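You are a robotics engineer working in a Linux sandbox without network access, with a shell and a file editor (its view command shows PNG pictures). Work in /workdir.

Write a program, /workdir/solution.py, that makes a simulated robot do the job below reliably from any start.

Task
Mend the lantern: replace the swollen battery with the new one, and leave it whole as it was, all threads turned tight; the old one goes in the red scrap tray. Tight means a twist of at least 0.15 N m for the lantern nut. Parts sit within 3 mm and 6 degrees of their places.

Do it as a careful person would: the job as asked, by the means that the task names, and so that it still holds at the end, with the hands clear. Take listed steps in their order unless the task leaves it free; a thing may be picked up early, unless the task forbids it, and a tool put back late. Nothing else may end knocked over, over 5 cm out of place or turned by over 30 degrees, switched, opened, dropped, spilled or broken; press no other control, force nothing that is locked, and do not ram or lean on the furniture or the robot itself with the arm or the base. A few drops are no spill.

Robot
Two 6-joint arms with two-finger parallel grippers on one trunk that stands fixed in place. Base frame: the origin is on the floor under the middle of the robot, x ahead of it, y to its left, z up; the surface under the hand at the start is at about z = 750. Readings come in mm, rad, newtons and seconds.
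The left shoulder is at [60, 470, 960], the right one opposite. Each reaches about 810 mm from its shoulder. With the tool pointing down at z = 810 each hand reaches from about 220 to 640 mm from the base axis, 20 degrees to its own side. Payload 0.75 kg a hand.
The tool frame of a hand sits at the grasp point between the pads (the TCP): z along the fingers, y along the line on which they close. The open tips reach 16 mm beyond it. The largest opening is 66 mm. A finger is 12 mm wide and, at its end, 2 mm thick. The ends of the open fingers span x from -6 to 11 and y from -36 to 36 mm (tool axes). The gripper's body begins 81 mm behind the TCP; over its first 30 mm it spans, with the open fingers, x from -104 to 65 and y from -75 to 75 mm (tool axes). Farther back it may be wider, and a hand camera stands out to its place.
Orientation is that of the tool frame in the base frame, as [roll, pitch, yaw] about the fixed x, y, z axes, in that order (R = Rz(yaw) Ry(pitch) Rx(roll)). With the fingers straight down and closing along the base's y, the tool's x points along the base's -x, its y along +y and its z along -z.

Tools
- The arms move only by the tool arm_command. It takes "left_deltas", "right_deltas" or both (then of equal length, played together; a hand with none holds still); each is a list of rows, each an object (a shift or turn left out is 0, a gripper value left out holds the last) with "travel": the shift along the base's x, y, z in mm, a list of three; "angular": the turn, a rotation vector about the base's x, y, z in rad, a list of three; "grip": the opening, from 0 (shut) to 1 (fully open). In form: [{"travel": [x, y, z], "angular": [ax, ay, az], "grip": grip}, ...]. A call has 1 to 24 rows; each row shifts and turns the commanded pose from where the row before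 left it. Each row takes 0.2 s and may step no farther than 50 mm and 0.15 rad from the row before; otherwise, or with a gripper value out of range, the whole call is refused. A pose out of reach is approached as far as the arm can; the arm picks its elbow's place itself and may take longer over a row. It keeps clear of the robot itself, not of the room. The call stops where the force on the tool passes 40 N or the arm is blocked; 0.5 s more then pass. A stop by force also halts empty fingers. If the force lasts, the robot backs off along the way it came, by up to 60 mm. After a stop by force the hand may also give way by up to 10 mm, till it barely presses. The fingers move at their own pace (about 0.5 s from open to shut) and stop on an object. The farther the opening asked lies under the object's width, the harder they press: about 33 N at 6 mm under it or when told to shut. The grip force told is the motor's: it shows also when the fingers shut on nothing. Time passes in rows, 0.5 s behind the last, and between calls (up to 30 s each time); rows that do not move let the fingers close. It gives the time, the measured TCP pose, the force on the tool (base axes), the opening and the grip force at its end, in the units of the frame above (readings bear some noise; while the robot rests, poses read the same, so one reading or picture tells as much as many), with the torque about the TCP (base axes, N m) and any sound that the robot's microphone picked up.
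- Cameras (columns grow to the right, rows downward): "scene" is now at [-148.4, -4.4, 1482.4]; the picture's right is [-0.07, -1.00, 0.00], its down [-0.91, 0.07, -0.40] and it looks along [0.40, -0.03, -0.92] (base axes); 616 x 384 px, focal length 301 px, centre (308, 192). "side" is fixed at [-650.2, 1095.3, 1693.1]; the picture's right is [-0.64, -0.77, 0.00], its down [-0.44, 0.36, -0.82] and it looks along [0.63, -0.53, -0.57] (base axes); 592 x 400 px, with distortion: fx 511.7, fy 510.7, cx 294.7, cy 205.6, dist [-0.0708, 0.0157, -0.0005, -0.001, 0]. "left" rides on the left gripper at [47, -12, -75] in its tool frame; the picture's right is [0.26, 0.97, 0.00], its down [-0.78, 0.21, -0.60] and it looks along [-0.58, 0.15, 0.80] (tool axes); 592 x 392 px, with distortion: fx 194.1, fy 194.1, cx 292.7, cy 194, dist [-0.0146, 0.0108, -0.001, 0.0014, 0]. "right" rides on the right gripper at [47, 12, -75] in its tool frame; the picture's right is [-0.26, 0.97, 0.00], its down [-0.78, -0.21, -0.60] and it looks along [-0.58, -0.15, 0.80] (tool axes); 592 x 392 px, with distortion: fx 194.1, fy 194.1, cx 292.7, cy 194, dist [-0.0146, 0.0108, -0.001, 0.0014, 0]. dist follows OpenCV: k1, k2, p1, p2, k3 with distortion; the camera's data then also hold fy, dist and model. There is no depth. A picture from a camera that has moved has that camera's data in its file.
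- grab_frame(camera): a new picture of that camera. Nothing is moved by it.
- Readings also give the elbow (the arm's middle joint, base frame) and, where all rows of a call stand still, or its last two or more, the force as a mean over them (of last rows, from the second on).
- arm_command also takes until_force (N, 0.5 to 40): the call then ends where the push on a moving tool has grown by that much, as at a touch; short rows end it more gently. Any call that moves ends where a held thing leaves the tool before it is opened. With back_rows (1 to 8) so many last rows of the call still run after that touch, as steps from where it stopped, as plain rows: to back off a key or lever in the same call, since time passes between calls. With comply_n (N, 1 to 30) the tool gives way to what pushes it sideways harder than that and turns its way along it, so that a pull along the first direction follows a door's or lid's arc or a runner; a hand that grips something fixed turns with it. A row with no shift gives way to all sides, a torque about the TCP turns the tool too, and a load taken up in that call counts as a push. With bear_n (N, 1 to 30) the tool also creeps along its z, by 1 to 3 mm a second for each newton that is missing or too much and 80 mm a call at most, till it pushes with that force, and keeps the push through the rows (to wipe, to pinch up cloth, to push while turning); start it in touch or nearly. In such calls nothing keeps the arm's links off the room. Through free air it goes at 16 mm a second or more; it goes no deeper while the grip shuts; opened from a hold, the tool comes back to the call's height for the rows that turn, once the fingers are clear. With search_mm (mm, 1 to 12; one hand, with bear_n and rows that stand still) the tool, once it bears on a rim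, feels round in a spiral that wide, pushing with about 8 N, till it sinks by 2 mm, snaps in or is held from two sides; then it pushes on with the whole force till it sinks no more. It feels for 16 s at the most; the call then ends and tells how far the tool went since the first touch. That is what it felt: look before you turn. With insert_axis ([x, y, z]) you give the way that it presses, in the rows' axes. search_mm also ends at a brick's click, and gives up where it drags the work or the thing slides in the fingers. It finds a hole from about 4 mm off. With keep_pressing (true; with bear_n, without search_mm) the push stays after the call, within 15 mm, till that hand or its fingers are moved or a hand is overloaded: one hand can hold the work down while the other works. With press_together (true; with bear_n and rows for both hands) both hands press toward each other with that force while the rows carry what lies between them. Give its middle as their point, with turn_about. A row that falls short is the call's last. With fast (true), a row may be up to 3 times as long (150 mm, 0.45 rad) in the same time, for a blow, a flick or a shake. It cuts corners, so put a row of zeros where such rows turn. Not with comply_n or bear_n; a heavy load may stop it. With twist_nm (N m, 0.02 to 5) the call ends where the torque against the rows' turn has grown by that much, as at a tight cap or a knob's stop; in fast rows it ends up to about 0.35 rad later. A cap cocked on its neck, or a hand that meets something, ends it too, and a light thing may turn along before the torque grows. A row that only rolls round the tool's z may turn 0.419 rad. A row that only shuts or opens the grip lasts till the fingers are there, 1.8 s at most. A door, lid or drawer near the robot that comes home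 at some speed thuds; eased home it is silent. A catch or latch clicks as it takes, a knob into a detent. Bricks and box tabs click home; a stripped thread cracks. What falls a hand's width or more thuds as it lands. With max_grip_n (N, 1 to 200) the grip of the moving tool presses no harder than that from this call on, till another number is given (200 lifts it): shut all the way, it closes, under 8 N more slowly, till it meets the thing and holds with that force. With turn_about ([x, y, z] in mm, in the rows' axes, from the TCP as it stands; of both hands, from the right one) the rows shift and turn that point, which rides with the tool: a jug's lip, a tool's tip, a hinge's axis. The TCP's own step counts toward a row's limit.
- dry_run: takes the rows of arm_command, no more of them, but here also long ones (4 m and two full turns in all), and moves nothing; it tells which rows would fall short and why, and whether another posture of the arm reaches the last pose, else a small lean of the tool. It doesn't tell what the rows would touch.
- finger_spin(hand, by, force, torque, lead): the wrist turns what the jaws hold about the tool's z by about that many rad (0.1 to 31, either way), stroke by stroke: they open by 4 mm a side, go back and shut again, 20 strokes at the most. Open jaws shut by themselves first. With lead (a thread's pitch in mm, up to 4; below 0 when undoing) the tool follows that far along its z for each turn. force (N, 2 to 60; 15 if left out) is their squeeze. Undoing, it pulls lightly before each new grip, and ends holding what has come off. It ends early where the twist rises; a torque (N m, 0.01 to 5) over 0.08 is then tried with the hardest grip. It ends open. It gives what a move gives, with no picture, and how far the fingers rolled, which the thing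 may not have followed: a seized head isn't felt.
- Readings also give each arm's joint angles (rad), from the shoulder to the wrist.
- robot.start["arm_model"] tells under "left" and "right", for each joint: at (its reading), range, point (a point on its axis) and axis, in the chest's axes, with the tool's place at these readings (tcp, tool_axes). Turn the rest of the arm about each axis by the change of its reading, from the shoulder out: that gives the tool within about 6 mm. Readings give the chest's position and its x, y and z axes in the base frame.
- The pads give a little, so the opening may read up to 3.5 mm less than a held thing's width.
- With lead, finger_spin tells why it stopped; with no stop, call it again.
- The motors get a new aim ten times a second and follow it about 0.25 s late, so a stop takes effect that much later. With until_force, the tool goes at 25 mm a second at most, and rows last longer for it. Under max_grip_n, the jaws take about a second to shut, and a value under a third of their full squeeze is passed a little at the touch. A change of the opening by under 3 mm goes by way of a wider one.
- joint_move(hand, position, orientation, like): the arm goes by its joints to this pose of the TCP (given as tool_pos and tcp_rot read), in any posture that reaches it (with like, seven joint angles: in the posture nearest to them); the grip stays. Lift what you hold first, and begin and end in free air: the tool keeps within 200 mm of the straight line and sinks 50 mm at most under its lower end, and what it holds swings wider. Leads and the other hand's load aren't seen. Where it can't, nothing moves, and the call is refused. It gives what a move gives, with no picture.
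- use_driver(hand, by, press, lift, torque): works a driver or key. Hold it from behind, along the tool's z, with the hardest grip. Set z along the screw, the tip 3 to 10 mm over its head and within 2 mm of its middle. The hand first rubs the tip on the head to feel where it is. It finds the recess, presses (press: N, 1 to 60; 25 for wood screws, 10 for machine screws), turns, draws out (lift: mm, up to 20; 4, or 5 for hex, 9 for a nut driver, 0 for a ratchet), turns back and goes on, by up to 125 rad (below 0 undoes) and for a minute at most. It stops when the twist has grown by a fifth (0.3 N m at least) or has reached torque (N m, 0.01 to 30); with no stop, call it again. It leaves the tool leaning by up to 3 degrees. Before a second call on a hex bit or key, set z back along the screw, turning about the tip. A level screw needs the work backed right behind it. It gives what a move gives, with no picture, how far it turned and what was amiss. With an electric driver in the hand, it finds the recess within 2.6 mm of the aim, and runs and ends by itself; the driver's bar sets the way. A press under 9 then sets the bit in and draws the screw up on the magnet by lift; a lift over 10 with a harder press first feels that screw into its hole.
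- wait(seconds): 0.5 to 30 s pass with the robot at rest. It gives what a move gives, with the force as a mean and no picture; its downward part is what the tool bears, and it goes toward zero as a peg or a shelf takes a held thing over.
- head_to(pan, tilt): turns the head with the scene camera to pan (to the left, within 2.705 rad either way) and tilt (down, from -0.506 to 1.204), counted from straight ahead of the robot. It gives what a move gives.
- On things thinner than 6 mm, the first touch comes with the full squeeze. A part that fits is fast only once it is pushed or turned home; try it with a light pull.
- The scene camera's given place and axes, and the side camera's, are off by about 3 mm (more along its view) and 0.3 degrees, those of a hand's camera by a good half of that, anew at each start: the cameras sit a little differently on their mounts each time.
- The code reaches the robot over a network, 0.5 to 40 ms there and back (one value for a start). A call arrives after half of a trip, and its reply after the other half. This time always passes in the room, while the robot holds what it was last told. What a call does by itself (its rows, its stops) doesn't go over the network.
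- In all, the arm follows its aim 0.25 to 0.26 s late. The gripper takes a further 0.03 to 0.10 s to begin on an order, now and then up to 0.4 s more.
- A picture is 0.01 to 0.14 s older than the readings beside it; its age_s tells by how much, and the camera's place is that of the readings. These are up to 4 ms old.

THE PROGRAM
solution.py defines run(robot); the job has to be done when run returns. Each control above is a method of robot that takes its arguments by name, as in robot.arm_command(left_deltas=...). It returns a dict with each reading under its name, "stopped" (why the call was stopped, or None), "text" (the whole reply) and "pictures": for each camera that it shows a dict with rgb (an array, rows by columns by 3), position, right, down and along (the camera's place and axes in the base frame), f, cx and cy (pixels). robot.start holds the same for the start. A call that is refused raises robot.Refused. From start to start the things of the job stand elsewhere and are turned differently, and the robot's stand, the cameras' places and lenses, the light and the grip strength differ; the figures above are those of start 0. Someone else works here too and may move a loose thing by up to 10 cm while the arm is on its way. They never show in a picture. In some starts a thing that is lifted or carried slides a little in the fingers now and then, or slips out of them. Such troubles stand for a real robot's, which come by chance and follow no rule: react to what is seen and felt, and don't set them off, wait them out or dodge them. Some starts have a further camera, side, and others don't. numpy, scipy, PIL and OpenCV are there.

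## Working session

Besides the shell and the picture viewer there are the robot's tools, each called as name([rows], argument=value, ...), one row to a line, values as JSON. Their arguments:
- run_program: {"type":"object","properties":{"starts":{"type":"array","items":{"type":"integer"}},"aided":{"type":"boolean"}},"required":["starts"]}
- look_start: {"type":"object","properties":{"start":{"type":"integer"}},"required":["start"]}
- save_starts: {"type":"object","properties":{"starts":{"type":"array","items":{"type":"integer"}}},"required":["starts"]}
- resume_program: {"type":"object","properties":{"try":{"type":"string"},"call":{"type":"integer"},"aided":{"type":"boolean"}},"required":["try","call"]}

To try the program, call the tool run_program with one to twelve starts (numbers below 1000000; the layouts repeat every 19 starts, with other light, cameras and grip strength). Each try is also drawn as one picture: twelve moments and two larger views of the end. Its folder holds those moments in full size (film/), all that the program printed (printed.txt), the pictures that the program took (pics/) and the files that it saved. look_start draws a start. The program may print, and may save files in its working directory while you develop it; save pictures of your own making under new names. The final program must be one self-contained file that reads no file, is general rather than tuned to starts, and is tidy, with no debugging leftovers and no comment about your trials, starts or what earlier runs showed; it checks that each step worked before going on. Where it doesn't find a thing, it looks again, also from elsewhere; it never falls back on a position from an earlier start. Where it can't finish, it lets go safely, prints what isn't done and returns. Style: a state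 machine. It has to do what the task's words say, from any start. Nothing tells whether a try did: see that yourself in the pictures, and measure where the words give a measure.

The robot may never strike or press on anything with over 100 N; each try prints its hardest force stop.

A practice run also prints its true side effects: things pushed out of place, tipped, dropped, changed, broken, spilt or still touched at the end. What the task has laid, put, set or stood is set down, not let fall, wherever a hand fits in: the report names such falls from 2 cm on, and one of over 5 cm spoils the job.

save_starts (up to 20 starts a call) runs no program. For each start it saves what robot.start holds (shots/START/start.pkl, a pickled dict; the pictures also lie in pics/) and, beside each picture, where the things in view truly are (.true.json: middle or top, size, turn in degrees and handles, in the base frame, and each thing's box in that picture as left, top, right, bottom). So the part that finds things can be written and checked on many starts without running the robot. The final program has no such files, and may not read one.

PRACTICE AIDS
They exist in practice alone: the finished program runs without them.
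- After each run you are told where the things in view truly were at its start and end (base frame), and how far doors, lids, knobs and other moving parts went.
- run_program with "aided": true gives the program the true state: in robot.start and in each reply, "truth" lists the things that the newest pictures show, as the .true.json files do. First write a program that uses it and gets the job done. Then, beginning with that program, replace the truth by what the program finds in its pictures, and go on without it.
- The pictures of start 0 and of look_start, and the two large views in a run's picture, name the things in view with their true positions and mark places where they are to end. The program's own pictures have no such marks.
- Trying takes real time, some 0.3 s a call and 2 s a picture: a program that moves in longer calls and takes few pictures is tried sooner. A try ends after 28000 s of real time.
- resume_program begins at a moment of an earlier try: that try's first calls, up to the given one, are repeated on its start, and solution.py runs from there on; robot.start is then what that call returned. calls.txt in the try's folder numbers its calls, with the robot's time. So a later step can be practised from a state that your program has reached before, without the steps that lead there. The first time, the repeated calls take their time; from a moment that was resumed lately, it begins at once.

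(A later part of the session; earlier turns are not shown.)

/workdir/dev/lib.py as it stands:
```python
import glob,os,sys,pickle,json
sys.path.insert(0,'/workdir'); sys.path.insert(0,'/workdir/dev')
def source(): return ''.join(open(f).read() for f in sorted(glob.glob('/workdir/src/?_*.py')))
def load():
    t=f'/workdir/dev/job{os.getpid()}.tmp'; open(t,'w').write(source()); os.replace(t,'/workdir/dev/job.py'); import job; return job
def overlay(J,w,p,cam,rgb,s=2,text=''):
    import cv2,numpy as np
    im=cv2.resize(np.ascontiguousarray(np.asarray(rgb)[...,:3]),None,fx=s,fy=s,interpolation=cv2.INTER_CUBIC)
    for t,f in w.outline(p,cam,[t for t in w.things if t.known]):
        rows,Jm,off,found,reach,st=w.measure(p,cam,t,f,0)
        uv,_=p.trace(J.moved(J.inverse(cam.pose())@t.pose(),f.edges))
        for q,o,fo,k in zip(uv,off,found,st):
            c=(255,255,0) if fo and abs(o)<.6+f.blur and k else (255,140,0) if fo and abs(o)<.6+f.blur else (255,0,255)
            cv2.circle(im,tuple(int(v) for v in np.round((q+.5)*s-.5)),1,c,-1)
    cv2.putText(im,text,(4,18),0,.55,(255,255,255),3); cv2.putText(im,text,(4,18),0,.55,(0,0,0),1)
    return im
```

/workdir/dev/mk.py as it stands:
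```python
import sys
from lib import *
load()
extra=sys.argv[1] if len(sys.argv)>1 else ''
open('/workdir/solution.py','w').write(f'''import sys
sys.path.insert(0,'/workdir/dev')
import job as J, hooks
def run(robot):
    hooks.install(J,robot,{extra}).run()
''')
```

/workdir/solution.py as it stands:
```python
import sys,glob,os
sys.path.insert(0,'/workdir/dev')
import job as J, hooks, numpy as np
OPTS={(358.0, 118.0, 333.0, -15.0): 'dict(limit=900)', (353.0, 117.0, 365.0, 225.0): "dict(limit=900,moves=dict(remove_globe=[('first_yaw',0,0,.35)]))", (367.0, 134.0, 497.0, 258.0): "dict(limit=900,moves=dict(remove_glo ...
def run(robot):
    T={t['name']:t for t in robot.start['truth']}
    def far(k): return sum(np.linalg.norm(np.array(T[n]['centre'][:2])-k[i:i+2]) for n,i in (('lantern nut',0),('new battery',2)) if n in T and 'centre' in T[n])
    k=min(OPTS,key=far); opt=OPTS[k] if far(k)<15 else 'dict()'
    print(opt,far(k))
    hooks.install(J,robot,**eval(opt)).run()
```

```bash
cd /workdir; for x in "017_start17 301" "017_start22 266" "023_start45 139" "023_start53 101" "027_start47 464"; do set -- $x; echo == $1; awk -F'[# ]' -v n=$2 '$2>=n-2 && $2<=n' runs/$1/raw.txt | cut -c1-150; awk -F'[# ]' -v n=$2 '$2>=n-1 && $2<=n+40' runs/$1/log.txt | grep -E "RETR|SETB" | head -3 | cut -c1-200; done
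```

```text
== 017_start17
#299 l n5 d[ 1.5 -1.2 23.7] a[-5. -7. -6.] -> [373.7, 31.5, 842.4] j[ 993  702 1248 -129 1093  805] g33.2 F[1.2, -0.5, -7.8] T-0.03 
#301 l n10 d[ -3.5   3.2 124.7] a[34. 28. -6.] -> [374.2, 28.8, 963.9] j[ 993  602 1011 -113 1417  763] g0.0 F[5.0, -6.4, 4.1] T-0.04 
#301 t395 SETBACK fit_new_battery Setback('the left arm was stopped: stopped in row 9 (left hand): the held thing left the tool; the commanded pose is now the measured one')
== 017_start22
#265 l n1 d[0. 0. 0.] a[0. 0. 0.] -> [491.1, 197.0, 827.4] j[  496   644  1414   206  1009 -1272] g33.2 F[4.6, -1.0, 7.3] T-0.06 
#266 l n10 d[ 4.3  0.2 79.3] a[-16. -41.   2.] -> [492.8, 196.5, 873.2] j[  496   576  1372   195  1108 -1257] g0.0 F[3.2, -1.4, 3.8] T-0.09 
#266 t333 SETBACK scrap_old_battery Setback('the left arm was stopped: stopped in row 8 (left hand): the held thing left the tool; the commanded pose is now the measured one')
== 023_start45
#138 l n1 d[0. 0. 0.] a[0. 0. 0.] -> [362.4, 136.8, 897.1] j[ 836  398 1571   -7 1161  253] g55.0 F[-0.4, 0.2, 8.0] T-0.01 
#139 l n13 d[ -0.5   0.4 101.2] a[-29. -23.   4.] -> [362.4, 136.5, 975.9] j[ 836  328 1407   -5 1401  253] g0.0 F[-2.5, 2.1, -1.9] T0.01 
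#139 t223 SETBACK remove_globe Setback('the left arm was stopped: stopped in row 13 (left hand): the held thing left the tool; the commanded pose is now the measured one')
#150 t238 RETRIEVED lantern globe lantern base [361.5 132.7 832.1] axis [  1.  -0. 100.] truly ([365.0, 139.0, 864.0], 'yaw', -77.0, 'tilt', 0)
== 023_start53
#99 l n6 d[ 0.3 -0.1 24.3] a[-17. -14.   2.] -> [359.7, 122.0, 935.4] j[ 881  407 1424  -54 1332 2632] g28.9 F[0.0, -0.8, -5.2] T-0.02 
#101 l n4 d[ -2.    1.7 -26.2] a[34. 28. -5.] -> [359.4, 122.9, 937.7] j[ 881  400 1428  -54 1332 2632] g0.0 F[-4.5, 6.0, -3.6] T-0.02 
#101 t146 SETBACK unscrew_nut Setback('the left arm was stopped: stopped in row 2 (left hand): the held thing left the tool; the commanded pose is now the measured one')
#130 t189 SETBACK unscrew_nut Setback('practice drop')
== 027_start47
#462 l n5 d[-1.8 -2.3 26.3] a[-9. -2. -1.] -> [355.9, -29.0, 842.7] j[1105  904  869 -206 1311 1169] g33.3 F[-1.6, 2.7, -6.6] T-0.05 
#464 l n10 d[-10.4  17.4 141.9] a[20. 19. 11.] -> [355.0, -28.8, 968.4] j[1105  897  461 -197 1712 1094] g0.0 F[2.5, -6.3, 5.0] T0.02 
#464 t651 SETBACK fit_new_battery Setback('the left arm was stopped: stopped in row 9 (left hand): the held thing left the tool; the commanded pose is now the measured one')
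#474 t662 RETRIEVED new battery None [353.7 -23.7 788. ] axis [  0.   0. 100.] truly ([350.0, -30.0, 788.0], 'yaw', 2.0, 'tilt', 0)
```

```bash
cd /workdir; cp -r src src_v7; cd dev; python mk.py "limit=1100"; cat ../solution.py
```

```text
import sys
sys.path.insert(0,'/workdir/dev')
import job as J, hooks
def run(robot):
    hooks.install(J,robot,limit=1100).run()
```

run_program(starts=[190,191,193,194,195,196,198,199,200,202,203,204], aided=true)

```text
start 190: the program ran to its end; ended at 688 s after 519 calls; force stops 0; side effects: none; picture: runs/031_start190/film.png
truly, at the start (base frame, mm): lantern base middle [274.0, 182.0, 830.0], turned -94.0 degrees; new battery middle [277.0, 13.0, 788.0], turned -97.0 degrees; lantern deck middle [275.0, 182.0, 845.0], turned -94.0 degrees; lantern globe middle [275.0, 182.0, 864.0], turned -94.0 degrees; lantern nut middle [275.0, 182.0, 906.0], turned -94.0 degrees; red scrap tray inside top [335.0, -127.0, 754.0], turned -68.0 degrees; short stand iron plug middle [487.0, -480.0, 801.0], turned 90.0 degrees; spring stand iron plug middle [487.0, -540.0, 801.0], turned 90.0 degrees; iron strip switch middle [486.0, -425.0, 781.0], turned to -12.0 degrees (shut -12.0, open 12.0); spring stand iron cord middle [621.0, -448.0, 780.0]; short stand iron cord middle [631.0, -463.0, 771.0]; worn green sponge middle [618.0, -362.0, 780.0]; flux brush middle [641.0, -489.0, 770.0], turned -85.0 degrees; spare led board middle [670.0, -401.0, 793.0], turned -93.0 degrees; bottle cap middle [716.0, -292.0, 913.0], turned -90.0 degrees; spare bulb diffuser middle [695.0, -480.0, 783.0], turned -90.0 degrees
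truly, at the end (base frame, mm): lantern base middle [268.0, 188.0, 830.0], turned -97.0 degrees; new battery middle [273.0, 213.0, 793.0], turned -97.0 degrees; lantern deck middle [270.0, 188.0, 845.0], turned -97.0 degrees; lantern globe middle [269.0, 188.0, 864.0], turned -96.0 degrees; lantern nut middle [269.0, 188.0, 906.0], turned 17.0 degrees; swollen battery middle [332.0, -115.0, 786.0], turned -45.0 degrees; red scrap tray inside top [335.0, -127.0, 754.0], turned -68.0 degrees; short stand iron plug middle [487.0, -480.0, 801.0], turned 90.0 degrees; spring stand iron plug middle [487.0, -540.0, 801.0], turned 90.0 degrees; lantern leaflet middle [327.0, 680.0, 883.0], turned -88.0 degrees; iron strip switch middle [486.0, -425.0, 781.0], turned to -12.0 degrees (shut -12.0, open 12.0); blue repair board middle [319.0, 194.0, 754.0], turned -90.0 degrees; black crocodile clip middle [473.0, 611.0, 754.0], turned 176.0 degrees; black tester clip middle [546.0, 360.0, 755.0], turned -56.0 degrees; red tester clip middle [534.0, 302.0, 755.0], turned -98.0 degrees; green hook clip lead middle [571.0, 500.0, 752.0]
truly, parts that move: iron strip switch turns from -12 (shut) to 12 (open) degrees: -12 at the start, -12 to -12 on the way, -12 at the end; tweezer leaf turns from 0 (shut) to 4 (open) degrees: -0 at the start, -0 to -0 on the way, -0 at the end
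The nut is on by 6.5 turns and tight with 0.26 N m.
The lantern is mended.

start 191: the program ran to its end; ended at 855 s after 591 calls; force stops 0; side effects: none; picture: runs/031_start191/film.png
truly, at the start (base frame, mm): lantern base middle [310.0, 65.0, 830.0], turned -45.0 degrees; new battery middle [395.0, 107.0, 788.0], turned 89.0 degrees; lantern deck middle [310.0, 66.0, 845.0], turned -45.0 degrees; lantern globe middle [310.0, 66.0, 864.0], turned -45.0 degrees; lantern nut middle [310.0, 66.0, 906.0], turned -45.0 degrees; red scrap tray inside top [365.0, -304.0, 754.0], turned -86.0 degrees; blue repair board middle [326.0, 54.0, 754.0], turned -87.0 degrees; tweezers middle [479.0, -78.0, 755.0], turned 76.0 degrees; red scrap tray middle [365.0, -304.0, 765.0], turned -86.0 degrees; tweezer leaf middle [481.0, -91.0, 754.0], turned to -0.0 degrees (shut 0.0, open 4.0); red tester clip middle [534.0, 152.0, 755.0], turned -98.0 degrees; red probe lead middle [505.0, 12.0, 753.0]; black tester clip middle [546.0, 209.0, 755.0], turned -56.0 degrees; red probe plug middle [545.0, 124.0, 754.0], turned -98.0 degrees; lantern leaflet middle [319.0, 501.0, 883.0], turned -92.0 degrees; black probe lead middle [546.0, 119.0, 754.0]
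truly, at the end (base frame, mm): lantern base middle [305.0, 66.0, 830.0], turned -49.0 degrees; new battery middle [288.0, 87.0, 793.0], turned -49.0 degrees; lantern deck middle [306.0, 67.0, 845.0], turned -49.0 degrees; lantern globe middle [306.0, 67.0, 864.0], turned -51.0 degrees; lantern nut middle [306.0, 67.0, 906.0], turned 146.0 degrees; swollen battery middle [368.0, -304.0, 786.0], turned -153.0 degrees; red scrap tray inside top [365.0, -304.0, 754.0], turned -86.0 degrees; lantern leaflet middle [319.0, 501.0, 883.0], turned -92.0 degrees; red scrap tray middle [365.0, -304.0, 765.0], turned -86.0 degrees; iron strip switch middle [486.0, -575.0, 781.0], turned to -12.0 degrees (shut -12.0, open 12.0); short stand iron plug middle [487.0, -630.0, 801.0], turned 90.0 degrees; empty bulb housing middle [550.0, -322.0, 769.0], turned 71.0 degrees; spring stand iron plug middle [487.0, -690.0, 801.0], turned 90.0 degrees; green hook clip lead middle [571.0, 350.0, 752.0]
truly, parts that move: tweezer leaf turns from 0 (shut) to 4 (open) degrees: -0 at the start, -0 to -0 on the way, -0 at the end; iron strip switch turns from -12 (shut) to 12 (open) degrees: -12 at the start, -12 to -12 on the way, -12 at the end; pump release button slides from 0 (shut) to 3 (open) mm: -0 at the start, -0 to -0 on the way, -0 at the end
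remove_deck: the lantern deck slid in the fingers
The nut is on by 6.4 turns and tight with 0.30 N m.
The lantern is mended.

start 193: the program ran to its end; ended at 790 s after 579 calls; force stops 0; side effects: none; picture: runs/031_start193/film.png
truly, at the start (base frame, mm): lantern base middle [495.0, 166.0, 830.0], turned -85.0 degrees; new battery middle [512.0, 54.0, 788.0], turned -35.0 degrees; lantern deck middle [496.0, 166.0, 845.0], turned -85.0 degrees; lantern globe middle [496.0, 166.0, 864.0], turned -85.0 degrees; lantern nut middle [496.0, 166.0, 906.0], turned -85.0 degrees; red scrap tray inside top [464.0, -284.0, 754.0], turned -66.0 degrees; blue repair board middle [452.0, 48.0, 754.0], turned -90.0 degrees; red scrap tray middle [464.0, -284.0, 765.0], turned -66.0 degrees; tweezers middle [629.0, -78.0, 755.0], turned 76.0 degrees
truly, at the end (base frame, mm): lantern base middle [494.0, 170.0, 830.0], turned -96.0 degrees; new battery middle [498.0, 196.0, 793.0], turned -96.0 degrees; lantern deck middle [496.0, 169.0, 845.0], turned -95.0 degrees; lantern globe middle [496.0, 170.0, 864.0], turned -96.0 degrees; lantern nut middle [496.0, 170.0, 906.0], turned -23.0 degrees; swollen battery middle [467.0, -283.0, 786.0], turned 25.0 degrees; red scrap tray inside top [464.0, -284.0, 754.0], turned -66.0 degrees; lantern leaflet middle [449.0, 533.0, 883.0], turned -89.0 degrees; red scrap tray middle [464.0, -284.0, 765.0], turned -66.0 degrees
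truly, parts that move: tweezer leaf turns from 0 (shut) to 4 (open) degrees: -0 at the start, -0 to -0 on the way, -0 at the end; iron strip switch turns from -12 (shut) to 12 (open) degrees: -12 at the start, -12 to -12 on the way, -12 at the end; pump release button slides from 0 (shut) to 3 (open) mm: -0 at the start, -0 to -0 on the way, -0 at the end
fit_new_battery: no arm can bring the new battery to a free spot
fit_new_battery: no arm can bring the new battery to a free spot
fit_new_battery: no arm can bring the new battery to a free spot
fit_deck: the left arm did not get there: stopped in row 10 (left hand): the held thing left the tool; the commanded pose is now the measured one
The nut is on by 6.6 turns and tight with 0.21 N m.
The lantern is mended.

start 194: the program ran to its end; ended at 937 s after 706 calls; force stops 0; side effects: none; picture: runs/031_start194/film.png
truly, at the start (base frame, mm): lantern base middle [330.0, 60.0, 830.0], turned -65.0 degrees; new battery middle [335.0, -122.0, 788.0], turned 84.0 degrees; lantern deck middle [331.0, 60.0, 845.0], turned -65.0 degrees; lantern globe middle [331.0, 60.0, 864.0], turned -65.0 degrees; lantern nut middle [331.0, 60.0, 906.0], turned -65.0 degrees; red scrap tray inside top [370.0, -286.0, 754.0], turned -109.0 degrees; blue repair board middle [360.0, 34.0, 754.0], turned -88.0 degrees; red scrap tray middle [370.0, -286.0, 765.0], turned -109.0 degrees; tweezers middle [529.0, -78.0, 755.0], turned 76.0 degrees; tweezer leaf middle [531.0, -91.0, 754.0], turned to -0.0 degrees (shut 0.0, open 4.0); driver chip middle [533.0, 30.0, 751.0], turned -50.0 degrees; red probe lead middle [555.0, 12.0, 753.0]; red tester clip middle [584.0, 152.0, 755.0], turned -98.0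 degrees; black probe lead middle [596.0, 119.0, 754.0]; red probe plug middle [595.0, 124.0, 754.0], turned -98.0 degrees; black tester clip middle [596.0, 210.0, 755.0], turned -56.0 degrees
truly, at the end (base frame, mm): lantern base middle [338.0, 53.0, 830.0], turned -78.0 degrees; new battery middle [333.0, 78.0, 793.0], turned -78.0 degrees; lantern deck middle [339.0, 53.0, 845.0], turned -78.0 degrees; lantern globe middle [339.0, 53.0, 864.0], turned -122.0 degrees; lantern nut middle [339.0, 53.0, 906.0], turned 98.0 degrees; swollen battery middle [373.0, -284.0, 786.0], turned -153.0 degrees; red scrap tray inside top [370.0, -286.0, 754.0], turned -109.0 degrees; lantern leaflet middle [370.0, 550.0, 883.0], turned -92.0 degrees; red scrap tray middle [370.0, -286.0, 765.0], turned -109.0 degrees; black crocodile clip middle [523.0, 461.0, 754.0], turned 176.0 degrees; iron strip switch middle [536.0, -575.0, 781.0], turned to -12.0 degrees (shut -12.0, open 12.0); short stand iron plug middle [537.0, -630.0, 801.0], turned 90.0 degrees; green hook clip middle [539.0, 505.0, 753.0], turned 99.0 degrees; yellow hook clip middle [551.0, 507.0, 753.0], turned 96.0 degrees; red hook clip middle [565.0, 496.0, 753.0], turned 103.0 degrees
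truly, parts that move: tweezer leaf turns from 0 (shut) to 4 (open) degrees: -0 at the start, -0 to -0 on the way, -0 at the end; iron strip switch turns from -12 (shut) to 12 (open) degrees: -12 at the start, -12 to -12 on the way, -12 at the end; pump release button slides from 0 (shut) to 3 (open) mm: -0 at the start, -0 to -0 on the way, -0 at the end
fit_globe: the lantern globe is not where it was
The nut is on by 6.4 turns and tight with 0.21 N m.
The lantern is mended.

start 195: the program ran to its end; ended at 725 s after 515 calls; force stops 0; side effects: none; picture: runs/031_start195/film.png
truly, at the start (base frame, mm): lantern base middle [302.0, 188.0, 830.0], turned -40.0 degrees; new battery middle [385.0, 80.0, 788.0], turned 71.0 degrees; lantern deck middle [303.0, 188.0, 845.0], turned -40.0 degrees; lantern globe middle [303.0, 188.0, 864.0], turned -40.0 degrees; lantern nut middle [303.0, 188.0, 906.0], turned -40.0 degrees; red scrap tray inside top [325.0, -214.0, 754.0], turned -62.0 degrees; blue repair board middle [321.0, 101.0, 754.0], turned -93.0 degrees; tweezers middle [479.0, -28.0, 755.0], turned 76.0 degrees; lantern leaflet middle [328.0, 583.0, 883.0], turned -92.0 degrees; tweezer leaf middle [481.0, -41.0, 754.0], turned to -0.0 degrees (shut 0.0, open 4.0); red scrap tray middle [325.0, -214.0, 765.0], turned -62.0 degrees; driver chip middle [483.0, 80.0, 751.0], turned -50.0 degrees; red probe lead middle [505.0, 62.0, 753.0]; black crocodile clip middle [473.0, 511.0, 754.0], turned 176.0 degrees; black tester clip middle [546.0, 259.0, 755.0], turned -56.0 degrees; green hook clip lead middle [571.0, 400.0, 752.0]
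truly, at the end (base frame, mm): lantern base middle [295.0, 188.0, 830.0], turned -46.0 degrees; new battery middle [278.0, 208.0, 793.0], turned -46.0 degrees; lantern deck middle [296.0, 188.0, 845.0], turned -46.0 degrees; lantern globe middle [296.0, 188.0, 864.0], turned -45.0 degrees; lantern nut middle [296.0, 189.0, 906.0], turned 168.0 degrees; swollen battery middle [330.0, -212.0, 786.0], turned -129.0 degrees; red scrap tray inside top [326.0, -214.0, 754.0], turned -62.0 degrees; lantern leaflet middle [328.0, 583.0, 883.0], turned -92.0 degrees; short stand iron plug middle [487.0, -580.0, 801.0], turned 90.0 degrees; iron strip switch middle [486.0, -525.0, 781.0], turned to -12.0 degrees (shut -12.0, open 12.0); black crocodile clip middle [473.0, 511.0, 754.0], turned 176.0 degrees; spring stand iron plug middle [487.0, -640.0, 801.0], turned 90.0 degrees; red scrap tray middle [326.0, -214.0, 765.0], turned -62.0 degrees; green hook clip middle [489.0, 555.0, 753.0], turned 99.0 degrees; yellow hook clip middle [501.0, 557.0, 753.0], turned 96.0 degrees; red hook clip middle [515.0, 546.0, 753.0], turned 103.0 degrees
truly, parts that move: tweezer leaf turns from 0 (shut) to 4 (open) degrees: -0 at the start, -0 to -0 on the way, -0 at the end; iron strip switch turns from -12 (shut) to 12 (open) degrees: -12 at the start, -12 to -12 on the way, -12 at the end; pump release button slides from 0 (shut) to 3 (open) mm: -0 at the start, -0 to -0 on the way, -0 at the end
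The nut is on by 6.3 turns and tight with 0.28 N m.
The lantern is mended.

start 196: the program ran to its end; ended at 956 s after 706 calls; force stops 0; side effects: none; picture: runs/031_start196/film.png
truly, at the start (base frame, mm): lantern base middle [335.0, 29.0, 830.0], turned -81.0 degrees; new battery middle [458.0, 102.0, 788.0], turned -54.0 degrees; lantern deck middle [336.0, 30.0, 845.0], turned -81.0 degrees; lantern globe middle [336.0, 30.0, 864.0], turned -81.0 degrees; lantern nut middle [336.0, 30.0, 906.0], turned -81.0 degrees; red scrap tray inside top [442.0, -274.0, 754.0], turned -91.0 degrees; red scrap tray middle [442.0, -274.0, 765.0], turned -91.0 degrees; blue repair board middle [380.0, 50.0, 754.0], turned -90.0 degrees; tweezers middle [529.0, -78.0, 755.0], turned 76.0 degrees; tweezer leaf middle [531.0, -91.0, 754.0], turned to -0.0 degrees (shut 0.0, open 4.0); driver chip middle [533.0, 30.0, 751.0], turned -50.0 degrees; red probe lead middle [555.0, 12.0, 753.0]; empty bulb housing middle [600.0, -322.0, 769.0], turned 71.0 degrees; red test probe middle [594.0, -4.0, 755.0], turned 97.0 degrees
truly, at the end (base frame, mm): lantern base middle [326.0, 34.0, 830.0], turned -82.0 degrees; new battery middle [324.0, 60.0, 793.0], turned -82.0 degrees; lantern deck middle [327.0, 33.0, 845.0], turned -83.0 degrees; lantern globe middle [327.0, 33.0, 864.0], turned -83.0 degrees; lantern nut middle [327.0, 34.0, 906.0], turned 0.0 degrees; swollen battery middle [446.0, -273.0, 786.0], turned -158.0 degrees; red scrap tray inside top [443.0, -274.0, 754.0], turned -91.0 degrees; lantern leaflet middle [359.0, 506.0, 883.0], turned -89.0 degrees; red scrap tray middle [443.0, -274.0, 765.0], turned -91.0 degrees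; black crocodile clip middle [523.0, 461.0, 754.0], turned 176.0 degrees; iron strip switch middle [536.0, -575.0, 781.0], turned to -12.0 degrees (shut -12.0, open 12.0); short stand iron plug middle [537.0, -630.0, 801.0], turned 90.0 degrees; green hook clip middle [539.0, 505.0, 753.0], turned 99.0 degrees; yellow hook clip middle [551.0, 507.0, 753.0], turned 96.0 degrees; red hook clip middle [565.0, 496.0, 753.0], turned 103.0 degrees; bulb diffuser middle [545.0, 612.0, 768.0], turned -90.0 degrees
truly, parts that move: tweezer leaf turns from 0 (shut) to 4 (open) degrees: -0 at the start, -0 to -0 on the way, -0 at the end; iron strip switch turns from -12 (shut) to 12 (open) degrees: -12 at the start, -12 to -12 on the way, -12 at the end; pump plunger slides from 0 (shut) to 40 (open) mm: -0 at the start, -0 to -0 on the way, -0 at the end; pump release button slides from 0 (shut) to 3 (open) mm: -0 at the start, -0 to -0 on the way, -0 at the end
find_old_battery: the old battery is not to be seen
The nut is on by 6.6 turns and tight with 0.20 N m.
The lantern is mended.

start 198: the program ran to its end; ended at 845 s after 620 calls; force stops 0; side effects: none; picture: runs/031_start198/film.png
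truly, at the start (base frame, mm): lantern base middle [366.0, 276.0, 830.0], turned -72.0 degrees; new battery middle [402.0, -22.0, 788.0], turned 50.0 degrees; lantern deck middle [367.0, 276.0, 845.0], turned -72.0 degrees; lantern globe middle [367.0, 276.0, 864.0], turned -72.0 degrees; lantern nut middle [367.0, 276.0, 906.0], turned -72.0 degrees; red scrap tray inside top [292.0, -165.0, 754.0], turned -102.0 degrees; blue repair board middle [329.0, 154.0, 754.0], turned -87.0 degrees; red scrap tray middle [292.0, -165.0, 765.0], turned -102.0 degrees; tweezers middle [479.0, 22.0, 755.0], turned 76.0 degrees; tweezer leaf middle [481.0, 9.0, 754.0], turned to -0.0 degrees (shut 0.0, open 4.0); driver chip middle [483.0, 130.0, 751.0], turned -50.0 degrees; red probe lead middle [505.0, 112.0, 753.0]; red test probe middle [544.0, 96.0, 755.0], turned 97.0 degrees; lantern leaflet middle [314.0, 631.0, 883.0], turned -86.0 degrees; black tester clip middle [546.0, 310.0, 755.0], turned -56.0 degrees; red tester clip middle [534.0, 252.0, 755.0], turned -98.0 degrees
truly, at the end (base frame, mm): lantern base middle [364.0, 283.0, 830.0], turned -81.0 degrees; new battery middle [361.0, 309.0, 793.0], turned -81.0 degrees; lantern deck middle [365.0, 283.0, 845.0], turned -81.0 degrees; lantern globe middle [365.0, 284.0, 864.0], turned -81.0 degrees; lantern nut middle [365.0, 283.0, 906.0], turned 47.0 degrees; swollen battery middle [295.0, -162.0, 786.0], turned -125.0 degrees; red scrap tray inside top [293.0, -164.0, 754.0], turned -102.0 degrees; lantern leaflet middle [314.0, 631.0, 883.0], turned -86.0 degrees; short stand iron plug middle [487.0, -530.0, 801.0], turned 90.0 degrees; iron strip switch middle [486.0, -475.0, 781.0], turned to -12.0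 degrees (shut -12.0, open 12.0); spring stand iron plug middle [487.0, -590.0, 801.0], turned 90.0 degrees; black crocodile clip middle [473.0, 561.0, 754.0], turned 176.0 degrees; green hook clip middle [489.0, 605.0, 753.0], turned 99.0 degrees; red scrap tray middle [293.0, -164.0, 765.0], turned -102.0 degrees; yellow hook clip middle [501.0, 607.0, 753.0], turned 96.0 degrees; red hook clip middle [515.0, 596.0, 753.0], turned 103.0 degrees
truly, parts that move: tweezer leaf turns from 0 (shut) to 4 (open) degrees: -0 at the start, -0 to -0 on the way, -0 at the end; iron strip switch turns from -12 (shut) to 12 (open) degrees: -12 at the start, -12 to -12 on the way, -12 at the end; pump release button slides from 0 (shut) to 3 (open) mm: -0 at the start, -0 to -0 on the way, -0 at the end
start_nut: the lantern nut is not where it was
The nut is on by 6.4 turns and tight with 0.23 N m.
The lantern is mended.

start 199: the program ran to its end; ended at 864 s after 632 calls; force stops 0; side effects: none; picture: runs/031_start199/film.png
truly, at the start (base frame, mm): lantern base middle [402.0, 46.0, 830.0], turned -56.0 degrees; new battery middle [368.0, -116.0, 788.0], turned 0.0 degrees; lantern deck middle [403.0, 46.0, 845.0], turned -56.0 degrees; lantern globe middle [403.0, 46.0, 864.0], turned -56.0 degrees; lantern nut middle [403.0, 46.0, 906.0], turned -56.0 degrees; red scrap tray inside top [443.0, -321.0, 754.0], turned -74.0 degrees; blue repair board middle [425.0, 4.0, 754.0], turned -90.0 degrees; red scrap tray middle [443.0, -321.0, 765.0], turned -74.0 degrees; tweezers middle [579.0, -128.0, 755.0], turned 76.0 degrees; tweezer leaf middle [581.0, -141.0, 754.0], turned to -0.0 degrees (shut 0.0, open 4.0); driver chip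 middle [583.0, -20.0, 751.0], turned -50.0 degrees; lantern leaflet middle [428.0, 474.0, 883.0], turned -88.0 degrees; red probe lead middle [605.0, -38.0, 753.0]; red tester clip middle [634.0, 102.0, 755.0], turned -98.0 degrees; black tester clip middle [646.0, 160.0, 755.0], turned -56.0 degrees; red probe plug middle [645.0, 74.0, 754.0], turned -98.0 degrees
truly, at the end (base frame, mm): lantern base middle [394.0, 52.0, 830.0], turned -66.0 degrees; new battery middle [384.0, 76.0, 793.0], turned -66.0 degrees; lantern deck middle [395.0, 53.0, 845.0], turned -66.0 degrees; lantern globe middle [394.0, 53.0, 864.0], turned -105.0 degrees; lantern nut middle [395.0, 53.0, 906.0], turned 100.0 degrees; swollen battery middle [448.0, -320.0, 786.0], turned -164.0 degrees; red scrap tray inside top [443.0, -321.0, 754.0], turned -74.0 degrees; lantern leaflet middle [428.0, 474.0, 883.0], turned -88.0 degrees; red scrap tray middle [443.0, -321.0, 765.0], turned -74.0 degrees; black crocodile clip middle [573.0, 411.0, 754.0], turned 176.0 degrees
truly, parts that move: tweezer leaf turns from 0 (shut) to 4 (open) degrees: -0 at the start, -0 to -0 on the way, -0 at the end; iron strip switch turns from -12 (shut) to 12 (open) degrees: -12 at the start, -12 to -12 on the way, -12 at the end; pump release button slides from 0 (shut) to 3 (open) mm: -0 at the start, -0 to -0 on the way, -0 at the end
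The nut is on by 6.5 turns and tight with 0.28 N m.
The lantern is mended.

start 200: the program ran to its end; ended at 771 s after 545 calls; force stops 0; side effects: none; picture: runs/031_start200/film.png
truly, at the start (base frame, mm): lantern base middle [330.0, 28.0, 830.0], turned -55.0 degrees; new battery middle [338.0, -113.0, 788.0], turned -135.0 degrees; lantern deck middle [331.0, 28.0, 845.0], turned -55.0 degrees; lantern globe middle [331.0, 28.0, 864.0], turned -55.0 degrees; lantern nut middle [331.0, 28.0, 906.0], turned -55.0 degrees; red scrap tray inside top [284.0, -285.0, 754.0], turned -80.0 degrees; blue repair board middle [334.0, 59.0, 754.0], turned -89.0 degrees; red scrap tray middle [284.0, -285.0, 765.0], turned -80.0 degrees; tweezers middle [479.0, -78.0, 755.0], turned 76.0 degrees; tweezer leaf middle [481.0, -91.0, 754.0], turned to -0.0 degrees (shut 0.0, open 4.0); red tester clip middle [534.0, 152.0, 755.0], turned -98.0 degrees; red probe plug middle [545.0, 124.0, 754.0], turned -98.0 degrees; black probe lead middle [546.0, 119.0, 754.0]; red probe lead middle [505.0, 12.0, 753.0]; black tester clip middle [546.0, 210.0, 755.0], turned -56.0 degrees; faulty led board middle [587.0, 112.0, 778.0], turned -104.0 degrees
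truly, at the end (base frame, mm): lantern base middle [323.0, 33.0, 830.0], turned -53.0 degrees; new battery middle [307.0, 54.0, 793.0], turned -53.0 degrees; lantern deck middle [323.0, 33.0, 845.0], turned -53.0 degrees; lantern globe middle [323.0, 33.0, 864.0], turned -54.0 degrees; lantern nut middle [323.0, 33.0, 906.0], turned 116.0 degrees; swollen battery middle [287.0, -283.0, 786.0], turned 32.0 degrees; red scrap tray inside top [284.0, -285.0, 754.0], turned -80.0 degrees; lantern leaflet middle [323.0, 508.0, 883.0], turned -93.0 degrees; red scrap tray middle [284.0, -285.0, 765.0], turned -80.0 degrees; black crocodile clip middle [473.0, 461.0, 754.0], turned 176.0 degrees; iron strip switch middle [486.0, -575.0, 781.0], turned to -12.0 degrees (shut -12.0, open 12.0); short stand iron plug middle [487.0, -630.0, 801.0], turned 90.0 degrees; bulb diffuser middle [495.0, 612.0, 768.0], turned -90.0 degrees; empty bulb housing middle [550.0, -322.0, 769.0], turned 71.0 degrees; spring stand iron plug middle [487.0, -690.0, 801.0], turned 90.0 degrees; green hook clip lead middle [571.0, 350.0, 752.0]
truly, parts that move: tweezer leaf turns from 0 (shut) to 4 (open) degrees: -0 at the start, -0 to -0 on the way, -0 at the end; iron strip switch turns from -12 (shut) to 12 (open) degrees: -12 at the start, -12 to -12 on the way, -12 at the end; pump release button slides from 0 (shut) to 3 (open) mm: -0 at the start, -0 to -0 on the way, -0 at the end
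start_nut: the lantern nut is not where it was
The nut is on by 6.3 turns and tight with 0.25 N m.
The lantern is mended.

start 202: the program ran to its end; ended at 754 s after 568 calls; force stops 0; side effects: none; picture: runs/031_start202/film.png
truly, at the start (base frame, mm): lantern base middle [487.0, 114.0, 830.0], turned -81.0 degrees; new battery middle [524.0, 262.0, 788.0], turned -149.0 degrees; lantern deck middle [488.0, 114.0, 845.0], turned -81.0 degrees; lantern globe middle [488.0, 114.0, 864.0], turned -81.0 degrees; lantern nut middle [488.0, 114.0, 906.0], turned -81.0 degrees; red scrap tray inside top [522.0, -200.0, 754.0], turned -84.0 degrees; red scrap tray middle [522.0, -200.0, 765.0], turned -84.0 degrees; blue repair board middle [480.0, 147.0, 754.0], turned -92.0 degrees; tweezers middle [629.0, 22.0, 755.0], turned 76.0 degrees; tweezer leaf middle [631.0, 9.0, 754.0], turned to -0.0 degrees (shut 0.0, open 4.0)
truly, at the end (base frame, mm): lantern base middle [491.0, 121.0, 830.0], turned -93.0 degrees; new battery middle [494.0, 146.0, 793.0], turned -93.0 degrees; lantern deck middle [493.0, 120.0, 845.0], turned -93.0 degrees; lantern globe middle [493.0, 120.0, 864.0], turned -92.0 degrees; lantern nut middle [492.0, 120.0, 906.0], turned 0.0 degrees; swollen battery middle [522.0, -199.0, 786.0], turned 28.0 degrees; red scrap tray inside top [522.0, -199.0, 754.0], turned -84.0 degrees; lantern leaflet middle [473.0, 593.0, 883.0], turned -91.0 degrees
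truly, parts that move: tweezer leaf turns from 0 (shut) to 4 (open) degrees: -0 at the start, -0 to -0 on the way, -0 at the end; pump release button slides from 0 (shut) to 3 (open) mm: -0 at the start, -0 to -0 on the way, -0 at the end; iron strip switch turns from -12 (shut) to 12 (open) degrees: -12 at the start, -12 to -12 on the way, -12 at the end
The nut is on by 6.5 turns and tight with 0.22 N m.
The lantern is mended.

start 203: the program ran to its end; ended at 760 s after 545 calls; force stops 0; side effects: none; picture: runs/031_start203/film.png
truly, at the start (base frame, mm): lantern base middle [315.0, 81.0, 830.0], turned -141.0 degrees; new battery middle [307.0, -29.0, 788.0], turned -66.0 degrees; lantern deck middle [316.0, 80.0, 845.0], turned -141.0 degrees; lantern globe middle [316.0, 80.0, 864.0], turned -141.0 degrees; lantern nut middle [316.0, 80.0, 906.0], turned -141.0 degrees; red scrap tray inside top [394.0, -203.0, 754.0], turned -97.0 degrees; blue repair board middle [323.0, 117.0, 754.0], turned -90.0 degrees; red scrap tray middle [394.0, -203.0, 765.0], turned -97.0 degrees; tweezers middle [479.0, -28.0, 755.0], turned 76.0 degrees; tweezer leaf middle [481.0, -41.0, 754.0], turned to -0.0 degrees (shut 0.0, open 4.0); driver chip middle [483.0, 80.0, 751.0], turned -50.0 degrees; red probe lead middle [505.0, 62.0, 753.0]; red tester clip middle [534.0, 202.0, 755.0], turned -98.0 degrees; black probe lead middle [546.0, 169.0, 754.0]; red probe plug middle [545.0, 174.0, 754.0], turned -98.0 degrees; black tester clip middle [546.0, 260.0, 755.0], turned -56.0 degrees
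truly, at the end (base frame, mm): lantern base middle [313.0, 88.0, 830.0], turned -143.0 degrees; new battery middle [335.0, 103.0, 793.0], turned -143.0 degrees; lantern deck middle [314.0, 87.0, 845.0], turned -143.0 degrees; lantern globe middle [314.0, 88.0, 864.0], turned -143.0 degrees; lantern nut middle [314.0, 87.0, 906.0], turned 73.0 degrees; swollen battery middle [413.0, -201.0, 786.0], turned 38.0 degrees; red scrap tray inside top [394.0, -203.0, 754.0], turned -97.0 degrees; lantern leaflet middle [312.0, 556.0, 883.0], turned -91.0 degrees; short stand iron plug middle [487.0, -580.0, 801.0], turned 90.0 degrees; iron strip switch middle [486.0, -525.0, 781.0], turned to -12.0 degrees (shut -12.0, open 12.0); black crocodile clip middle [473.0, 511.0, 754.0], turned 176.0 degrees; spring stand iron plug middle [487.0, -640.0, 801.0], turned 90.0 degrees; green hook clip middle [489.0, 555.0, 753.0], turned 99.0 degrees; yellow hook clip middle [501.0, 557.0, 753.0], turned 96.0 degrees; red hook clip middle [515.0, 546.0, 753.0], turned 103.0 degrees; red scrap tray middle [394.0, -203.0, 765.0], turned -97.0 degrees
truly, parts that move: tweezer leaf turns from 0 (shut) to 4 (open) degrees: -0 at the start, -0 to -0 on the way, -0 at the end; iron strip switch turns from -12 (shut) to 12 (open) degrees: -12 at the start, -12 to -12 on the way, -12 at the end
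find_old_battery: the old battery is not to be seen
The nut is on by 6.3 turns and tight with 0.24 N m.
The lantern is mended.

start 204: the program ran to its end; ended at 40 s after 33 calls; force stops 0; side effects: none; picture: runs/031_start204/film.png
truly, at the start (base frame, mm): lantern base middle [457.0, 59.0, 830.0], turned -99.0 degrees; new battery middle [462.0, -61.0, 788.0], turned 97.0 degrees; lantern deck middle [458.0, 59.0, 845.0], turned -99.0 degrees; lantern globe middle [458.0, 59.0, 864.0], turned -99.0 degrees; lantern nut middle [458.0, 59.0, 906.0], turned -99.0 degrees; red scrap tray inside top [448.0, -250.0, 754.0], turned -106.0 degrees; red scrap tray middle [448.0, -250.0, 765.0], turned -106.0 degrees; blue repair board middle [463.0, 55.0, 754.0], turned -93.0 degrees; lantern leaflet middle [456.0, 505.0, 883.0], turned -93.0 degrees; tweezers middle [629.0, -78.0, 755.0], turned 76.0 degrees; tweezer leaf middle [631.0, -91.0, 754.0], turned to -0.0 degrees (shut 0.0, open 4.0); driver chip middle [633.0, 30.0, 751.0], turned -50.0 degrees; red tester clip middle [684.0, 152.0, 755.0], turned -98.0 degrees; black tester clip middle [696.0, 210.0, 755.0], turned -56.0 degrees; red probe plug middle [695.0, 124.0, 754.0], turned -98.0 degrees
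truly, at the end (base frame, mm): lantern base middle [457.0, 59.0, 830.0], turned -99.0 degrees; new battery middle [462.0, -61.0, 788.0], turned 97.0 degrees; lantern deck middle [458.0, 59.0, 845.0], turned -99.0 degrees; lantern globe middle [458.0, 59.0, 864.0], turned -99.0 degrees; lantern nut middle [458.0, 59.0, 906.0], turned -99.0 degrees; red scrap tray inside top [448.0, -250.0, 754.0], turned -106.0 degrees; lantern leaflet middle [456.0, 505.0, 883.0], turned -93.0 degrees; red scrap tray middle [448.0, -250.0, 765.0], turned -106.0 degrees
truly, parts that move: tweezer leaf turns from 0 (shut) to 4 (open) degrees: -0 at the start, -0 to -0 on the way, -0 at the end
unscrew_nut: no arm can turn the nut
unscrew_nut: no arm can turn the nut
unscrew_nut: no arm can turn the nut
unscrew_nut: no arm can turn the nut
unscrew_nut: no arm can turn the nut
unscrew_nut: no arm can turn the nut
unscrew_nut: no arm can turn the nut
unscrew_nut: no arm can turn the nut
Not done: unscrew nut, and all that follows it.
```

```bash
cd /workdir; python dev/t_tight.py 031; for s in 196 203; do grep -B3 -A12 "STATE find_old" runs/031_start$s/log.txt | grep -E "look|peer|STATE" | cut -c1-230 | head -9; done; head -20 runs/031_start204/log.txt | grep -v " line" | cut -c1-220;  grep -E "plan lantern globe" runs/031_start19[49]/log.txt | cut -c1-150
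```

```text
031_start190 y0 87 idle 0.02 |y86 5.99:5 6.03:5 6.07:8 6.11:20 6.15:35 |y86 6.18:18 6.22:10 6.26:3 6.30:19 6.34:10 6.38:13 6.42:15 6.46:26 6.50:28
031_start191 y0 -45 idle 0.05 |y-45 5.99:4 6.03:9 6.07:9 6.11:12 6.15:24 6.19:27 |y-45 6.22:30 6.26:33m2 |y-46 6.30:-2 6.34:34 6.38:29m3
031_start193 y0 -85 idle 0.04 5.98:1 6.02:4 6.06:10 6.10:8 6.14:16 6.18:20 6.22:26 |y-94 6.25:4 6.29:10 6.33:8 6.37:10 6.41:18 6.45:20 6.49:26 6.53:18 6.57:32
031_start194 y0 -65 idle 0.06 5.98:5 6.02:4 6.06:4 6.10:-3 6.14:7 6.18:23 6.22:10 6.26:12 6.30:15 6.34:14m3 |y-76 6.37:17 6.41:24m3
031_start195 y0 -40 idle 0.08 5.98:1 6.02:2 6.06:5 6.10:18 6.14:26 |y-40 6.18:7 6.22:20 6.25:34 |y-41 6.29:28 6.33:18m4
031_start196 y0 -81 idle 0.05 |y-96 5.99:-5 6.03:0 6.07:4 6.11:0 6.15:4 6.19:15 6.23:21 6.27:8 6.31:13 6.35:14 6.39:13 6.43:19 6.47:24 |y-98 6.50:0 6.54:23m2 6.58:19
031_start198 y0 -72 idle 0.08 5.96:2 6.00:4 6.04:7 6.08:7 6.12:16 6.16:25 |y-73 6.19:10m2 6.24:-8g25m2 6.28:-4g24m4 |y-81 6.31:36 6.35:14
031_start199 y0 -56 idle 0.05 |y-63 5.99:1 6.03:0 6.07:4 6.11:6 6.15:15 6.19:28 |y-63 6.22:20m2 6.26:43 |y-65 6.30:8m3 6.34:6 6.38:11 6.42:17 6.46:4
031_start200 y0 -54 idle 0.05 |y-52 5.99:0 6.03:4 6.07:9 6.11:10 6.15:17 6.19:31 |y-53 6.22:25 6.26:42 |y-54 6.30:6 6.34:35
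031_start202 y0 -81 idle 0.06 |y-89 5.99:-1 6.03:-2 6.07:2 6.11:6 6.14:13 6.19:13 6.22:25 6.27:5 6.30:10 6.34:13 6.38:20 6.42:26 |y-90 6.46:42
031_start203 y0 39 idle 0.04 |y39 5.99:1 6.03:2 6.07:9 6.11:16 6.15:28 |y39 6.18:30 6.22:18m3 |y38 6.26:29 6.30:17m3
#206 t278   look l [434.5  -5.5 867.7] y-18.0 t12.7 g37.7 0.6s | board[ 2.2 -3.5  0.5]0 tray? deck[ 2.7 -3.5  0. ]0 nut[ 1.5 -3.2  0. ]0 new[ 2.6 -4.   0. ]-1
#206 t278 STATE find_old_battery
#210 t284   look l [310.8  30.7 946.3] y0.2 t0.1 g65.8 0.7s | board[ 2.2 -3.5  0.5]0 tray? base[ 2.6 -2.4  0.5]-0 deck[ 2.8 -3.2  0. ]0 globe[ 2.1 -2.3  0. ]0 new[ 1.2 -4.4  0. ]-0
#210 t284   peer swollen battery None truly ([331.0, 58.0, 793.0], 'yaw', -83.0, 'tilt', 0)
#218 t294   look head 0.5s | board? tray[ 4.7 -4.3  0. ]0 base[ 2.6 -2.3  0.5]-0 deck[ 2.8 -3.1  0. ]0 globe[ 2.1 -2.3  0. ]0 nut[ 1.4 -3.3  0. ]0 new[ 1.1 -4.2  0. ]-0
#218 t294 STATE find_old_battery
#221 t300   look l [308.4  30.1 948.2] y-0.1 t0.3 g65.8 0.7s | board[ 2.2 -3.5  0.5]0 tray? base[ 2.6 -2.4  0.5]-0 deck[ 2.9 -3.   0. ]0 globe[ 2.1 -2.4  0. ]0 new[ 1.2 -4.2  0. ]-0
#221 t300   peer swollen battery (array([-26.1,   0.1,   5. ]), np.float64(-0.01)) truly ([331.0, 58.0, 793.0], 'yaw', -83.0, 'tilt', 0)
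#221 t300 STATE scrap_old_battery
#186 t260   look l [297.3 232.4 867.1] y1.4 t24.1 g38.1 0.4s | board[ 1.7 -0.9  0.5]0 base[ 1.7 -1.2  0.5]0 deck[ 1.8 -0.9 -0. ]0 nut[ 1.5 -0.3  0. ]0
#186 t260 STATE find_old_battery
#190 t265   look l [290.6  86.5 943.5] y-0.2 t0.2 g66.0 0.8s | board[ 1.7 -0.9  0.5]0 tray? base[ 1.8 -1.3  0.5]0 deck[ 2.4  0.3 -0. ]-0 globe[ 1.7 -0.6  0. ]0 new[ 1.5 -1.5  0. ]0
#190 t265   peer swollen battery None truly ([335.0, 102.0, 793.0], 'yaw', -141.0, 'tilt', 0)
#198 t275   look head 0.6s | board? tray[ 3.7 -2.5  0. ]0 base[ 1.8 -1.3  0.5]0 deck[ 2.4  0.2 -0. ]-0 globe[ 1.6 -0.6  0. ]0 nut[ 1.6 -0.3  0. ]0 new[ 1.4 -1.4  0. ]0
#198 t275 STATE find_old_battery
#201 t282   look l [290.   85.5 946.5] y0.1 t0.2 g66.0 0.6s | board[ 1.7 -0.9  0.5]0 tray? base[ 1.8 -1.3  0.5]0 deck[ 2.4  0.1 -0. ]-0 globe[ 1.6 -0.6  0. ]0 new[ 1.4 -1.4  0. ]0
#201 t282   peer swollen battery (array([26.6,  0.1,  4.9]), np.float64(-3.14)) truly ([335.0, 102.0, 793.0], 'yaw', -141.0, 'tilt', 0)
#201 t282 STATE scrap_old_battery
#0 t0 STATE survey
#8 t10   look head 3.0s | board? tray[ 9.6 -4.3  0. ]1 base[ 6.6 -3.   0.5]2 deck[ 5.6 -3.1 -0. ]2 globe[ 5.6 -3.  -0. ]0 nut[ 5.7 -3.   0. ]0
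#10 t14   look head 0.1s | board? tray[ 9.9 -3.9  0. ]0 base[ 7.5 -3.1  0.5]2 deck[ 6.5 -3.3 -0. ]2 globe[ 6.5 -3.1 -0. ]0 nut[ 6.6 -3.1  0. ]0
#10 t14   leaflet 237.0
#13 t19   look l [ 428.1  113.4 1023.2] y2.8 t4.0 g66.0 2.0s | board[ 7.2 -3.1  0.5]0 tray? base[ 7.5 -2.7  0.5]1 deck[ 6.5 -2.8 -0. ]1 globe[ 6.3 -2.7 -0. ]0 nut[ 6.6 -2.7  0. ]0 new[ 8.  -2.5  0. ]-0
#13 t19 STATE unscrew_nut
#13 t19 SETBACK unscrew_nut Setback('no arm can turn the nut')
#13 t19 RECOVER
#15 t23     grip 66.0 -> 66.0
#21 t30   look head 0.4s | board? tray[ 9.2 -4.8  0. ]0 base[ 7.5 -2.8  0.5]1 deck[ 6.5 -2.9 -0. ]1 globe[ 6.2 -2.8 -0.1]0 nut[ 6.6 -2.8  0. ]0 new[ 8.  -2.7  0. ]-0
#21 t30 STATE unscrew_nut
runs/031_start194/log.txt:#128 t184   plan lantern globe ('left', 'lean 0.00', '[423.8 105.  756. ] y1.5 t0.0') 0.8s
runs/031_start194/log.txt:#142 t203   plan lantern globe ('left', 'lean 0.00', '[423.9 105.  756. ] y1.5 t0.0') 0.2s
runs/031_start194/log.txt:#490 t653   plan lantern globe ('left', 'lean 0.00', '[346.5  52.4 830. ] y-74.8 t0.0') 0.0s
runs/031_start194/log.txt:#505 t672   plan lantern globe ('left', 'lean 0.00', '[346.6  52.4 830. ] y-74.6 t0.0') 0.0s
runs/031_start194/log.txt:#524 t694   plan lantern globe ('left', 'lean 0.02', '[346.5  52.4 830. ] y-74.6 t0.0') 0.0s
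runs/031_start199/log.txt:#151 t210   plan lantern globe ('left', 'lean -0.20', '[488.  157.1 756. ] y-0.7 t0.0') 0.7s
runs/031_start199/log.txt:#165 t231   plan lantern globe ('left', 'lean -0.21', '[487.8 157.2 756. ] y-0.6 t0.0') 0.1s
runs/031_start199/log.txt:#406 t560   plan lantern globe ('left', 'lean -0.20', '[399.   48.3 830. ] y-56.8 t0.0') 0.0s
runs/031_start199/log.txt:#422 t578   plan lantern globe ('left', 'lean -0.21', '[399.   48.4 830. ] y-56.9 t0.0') 0.0s
```

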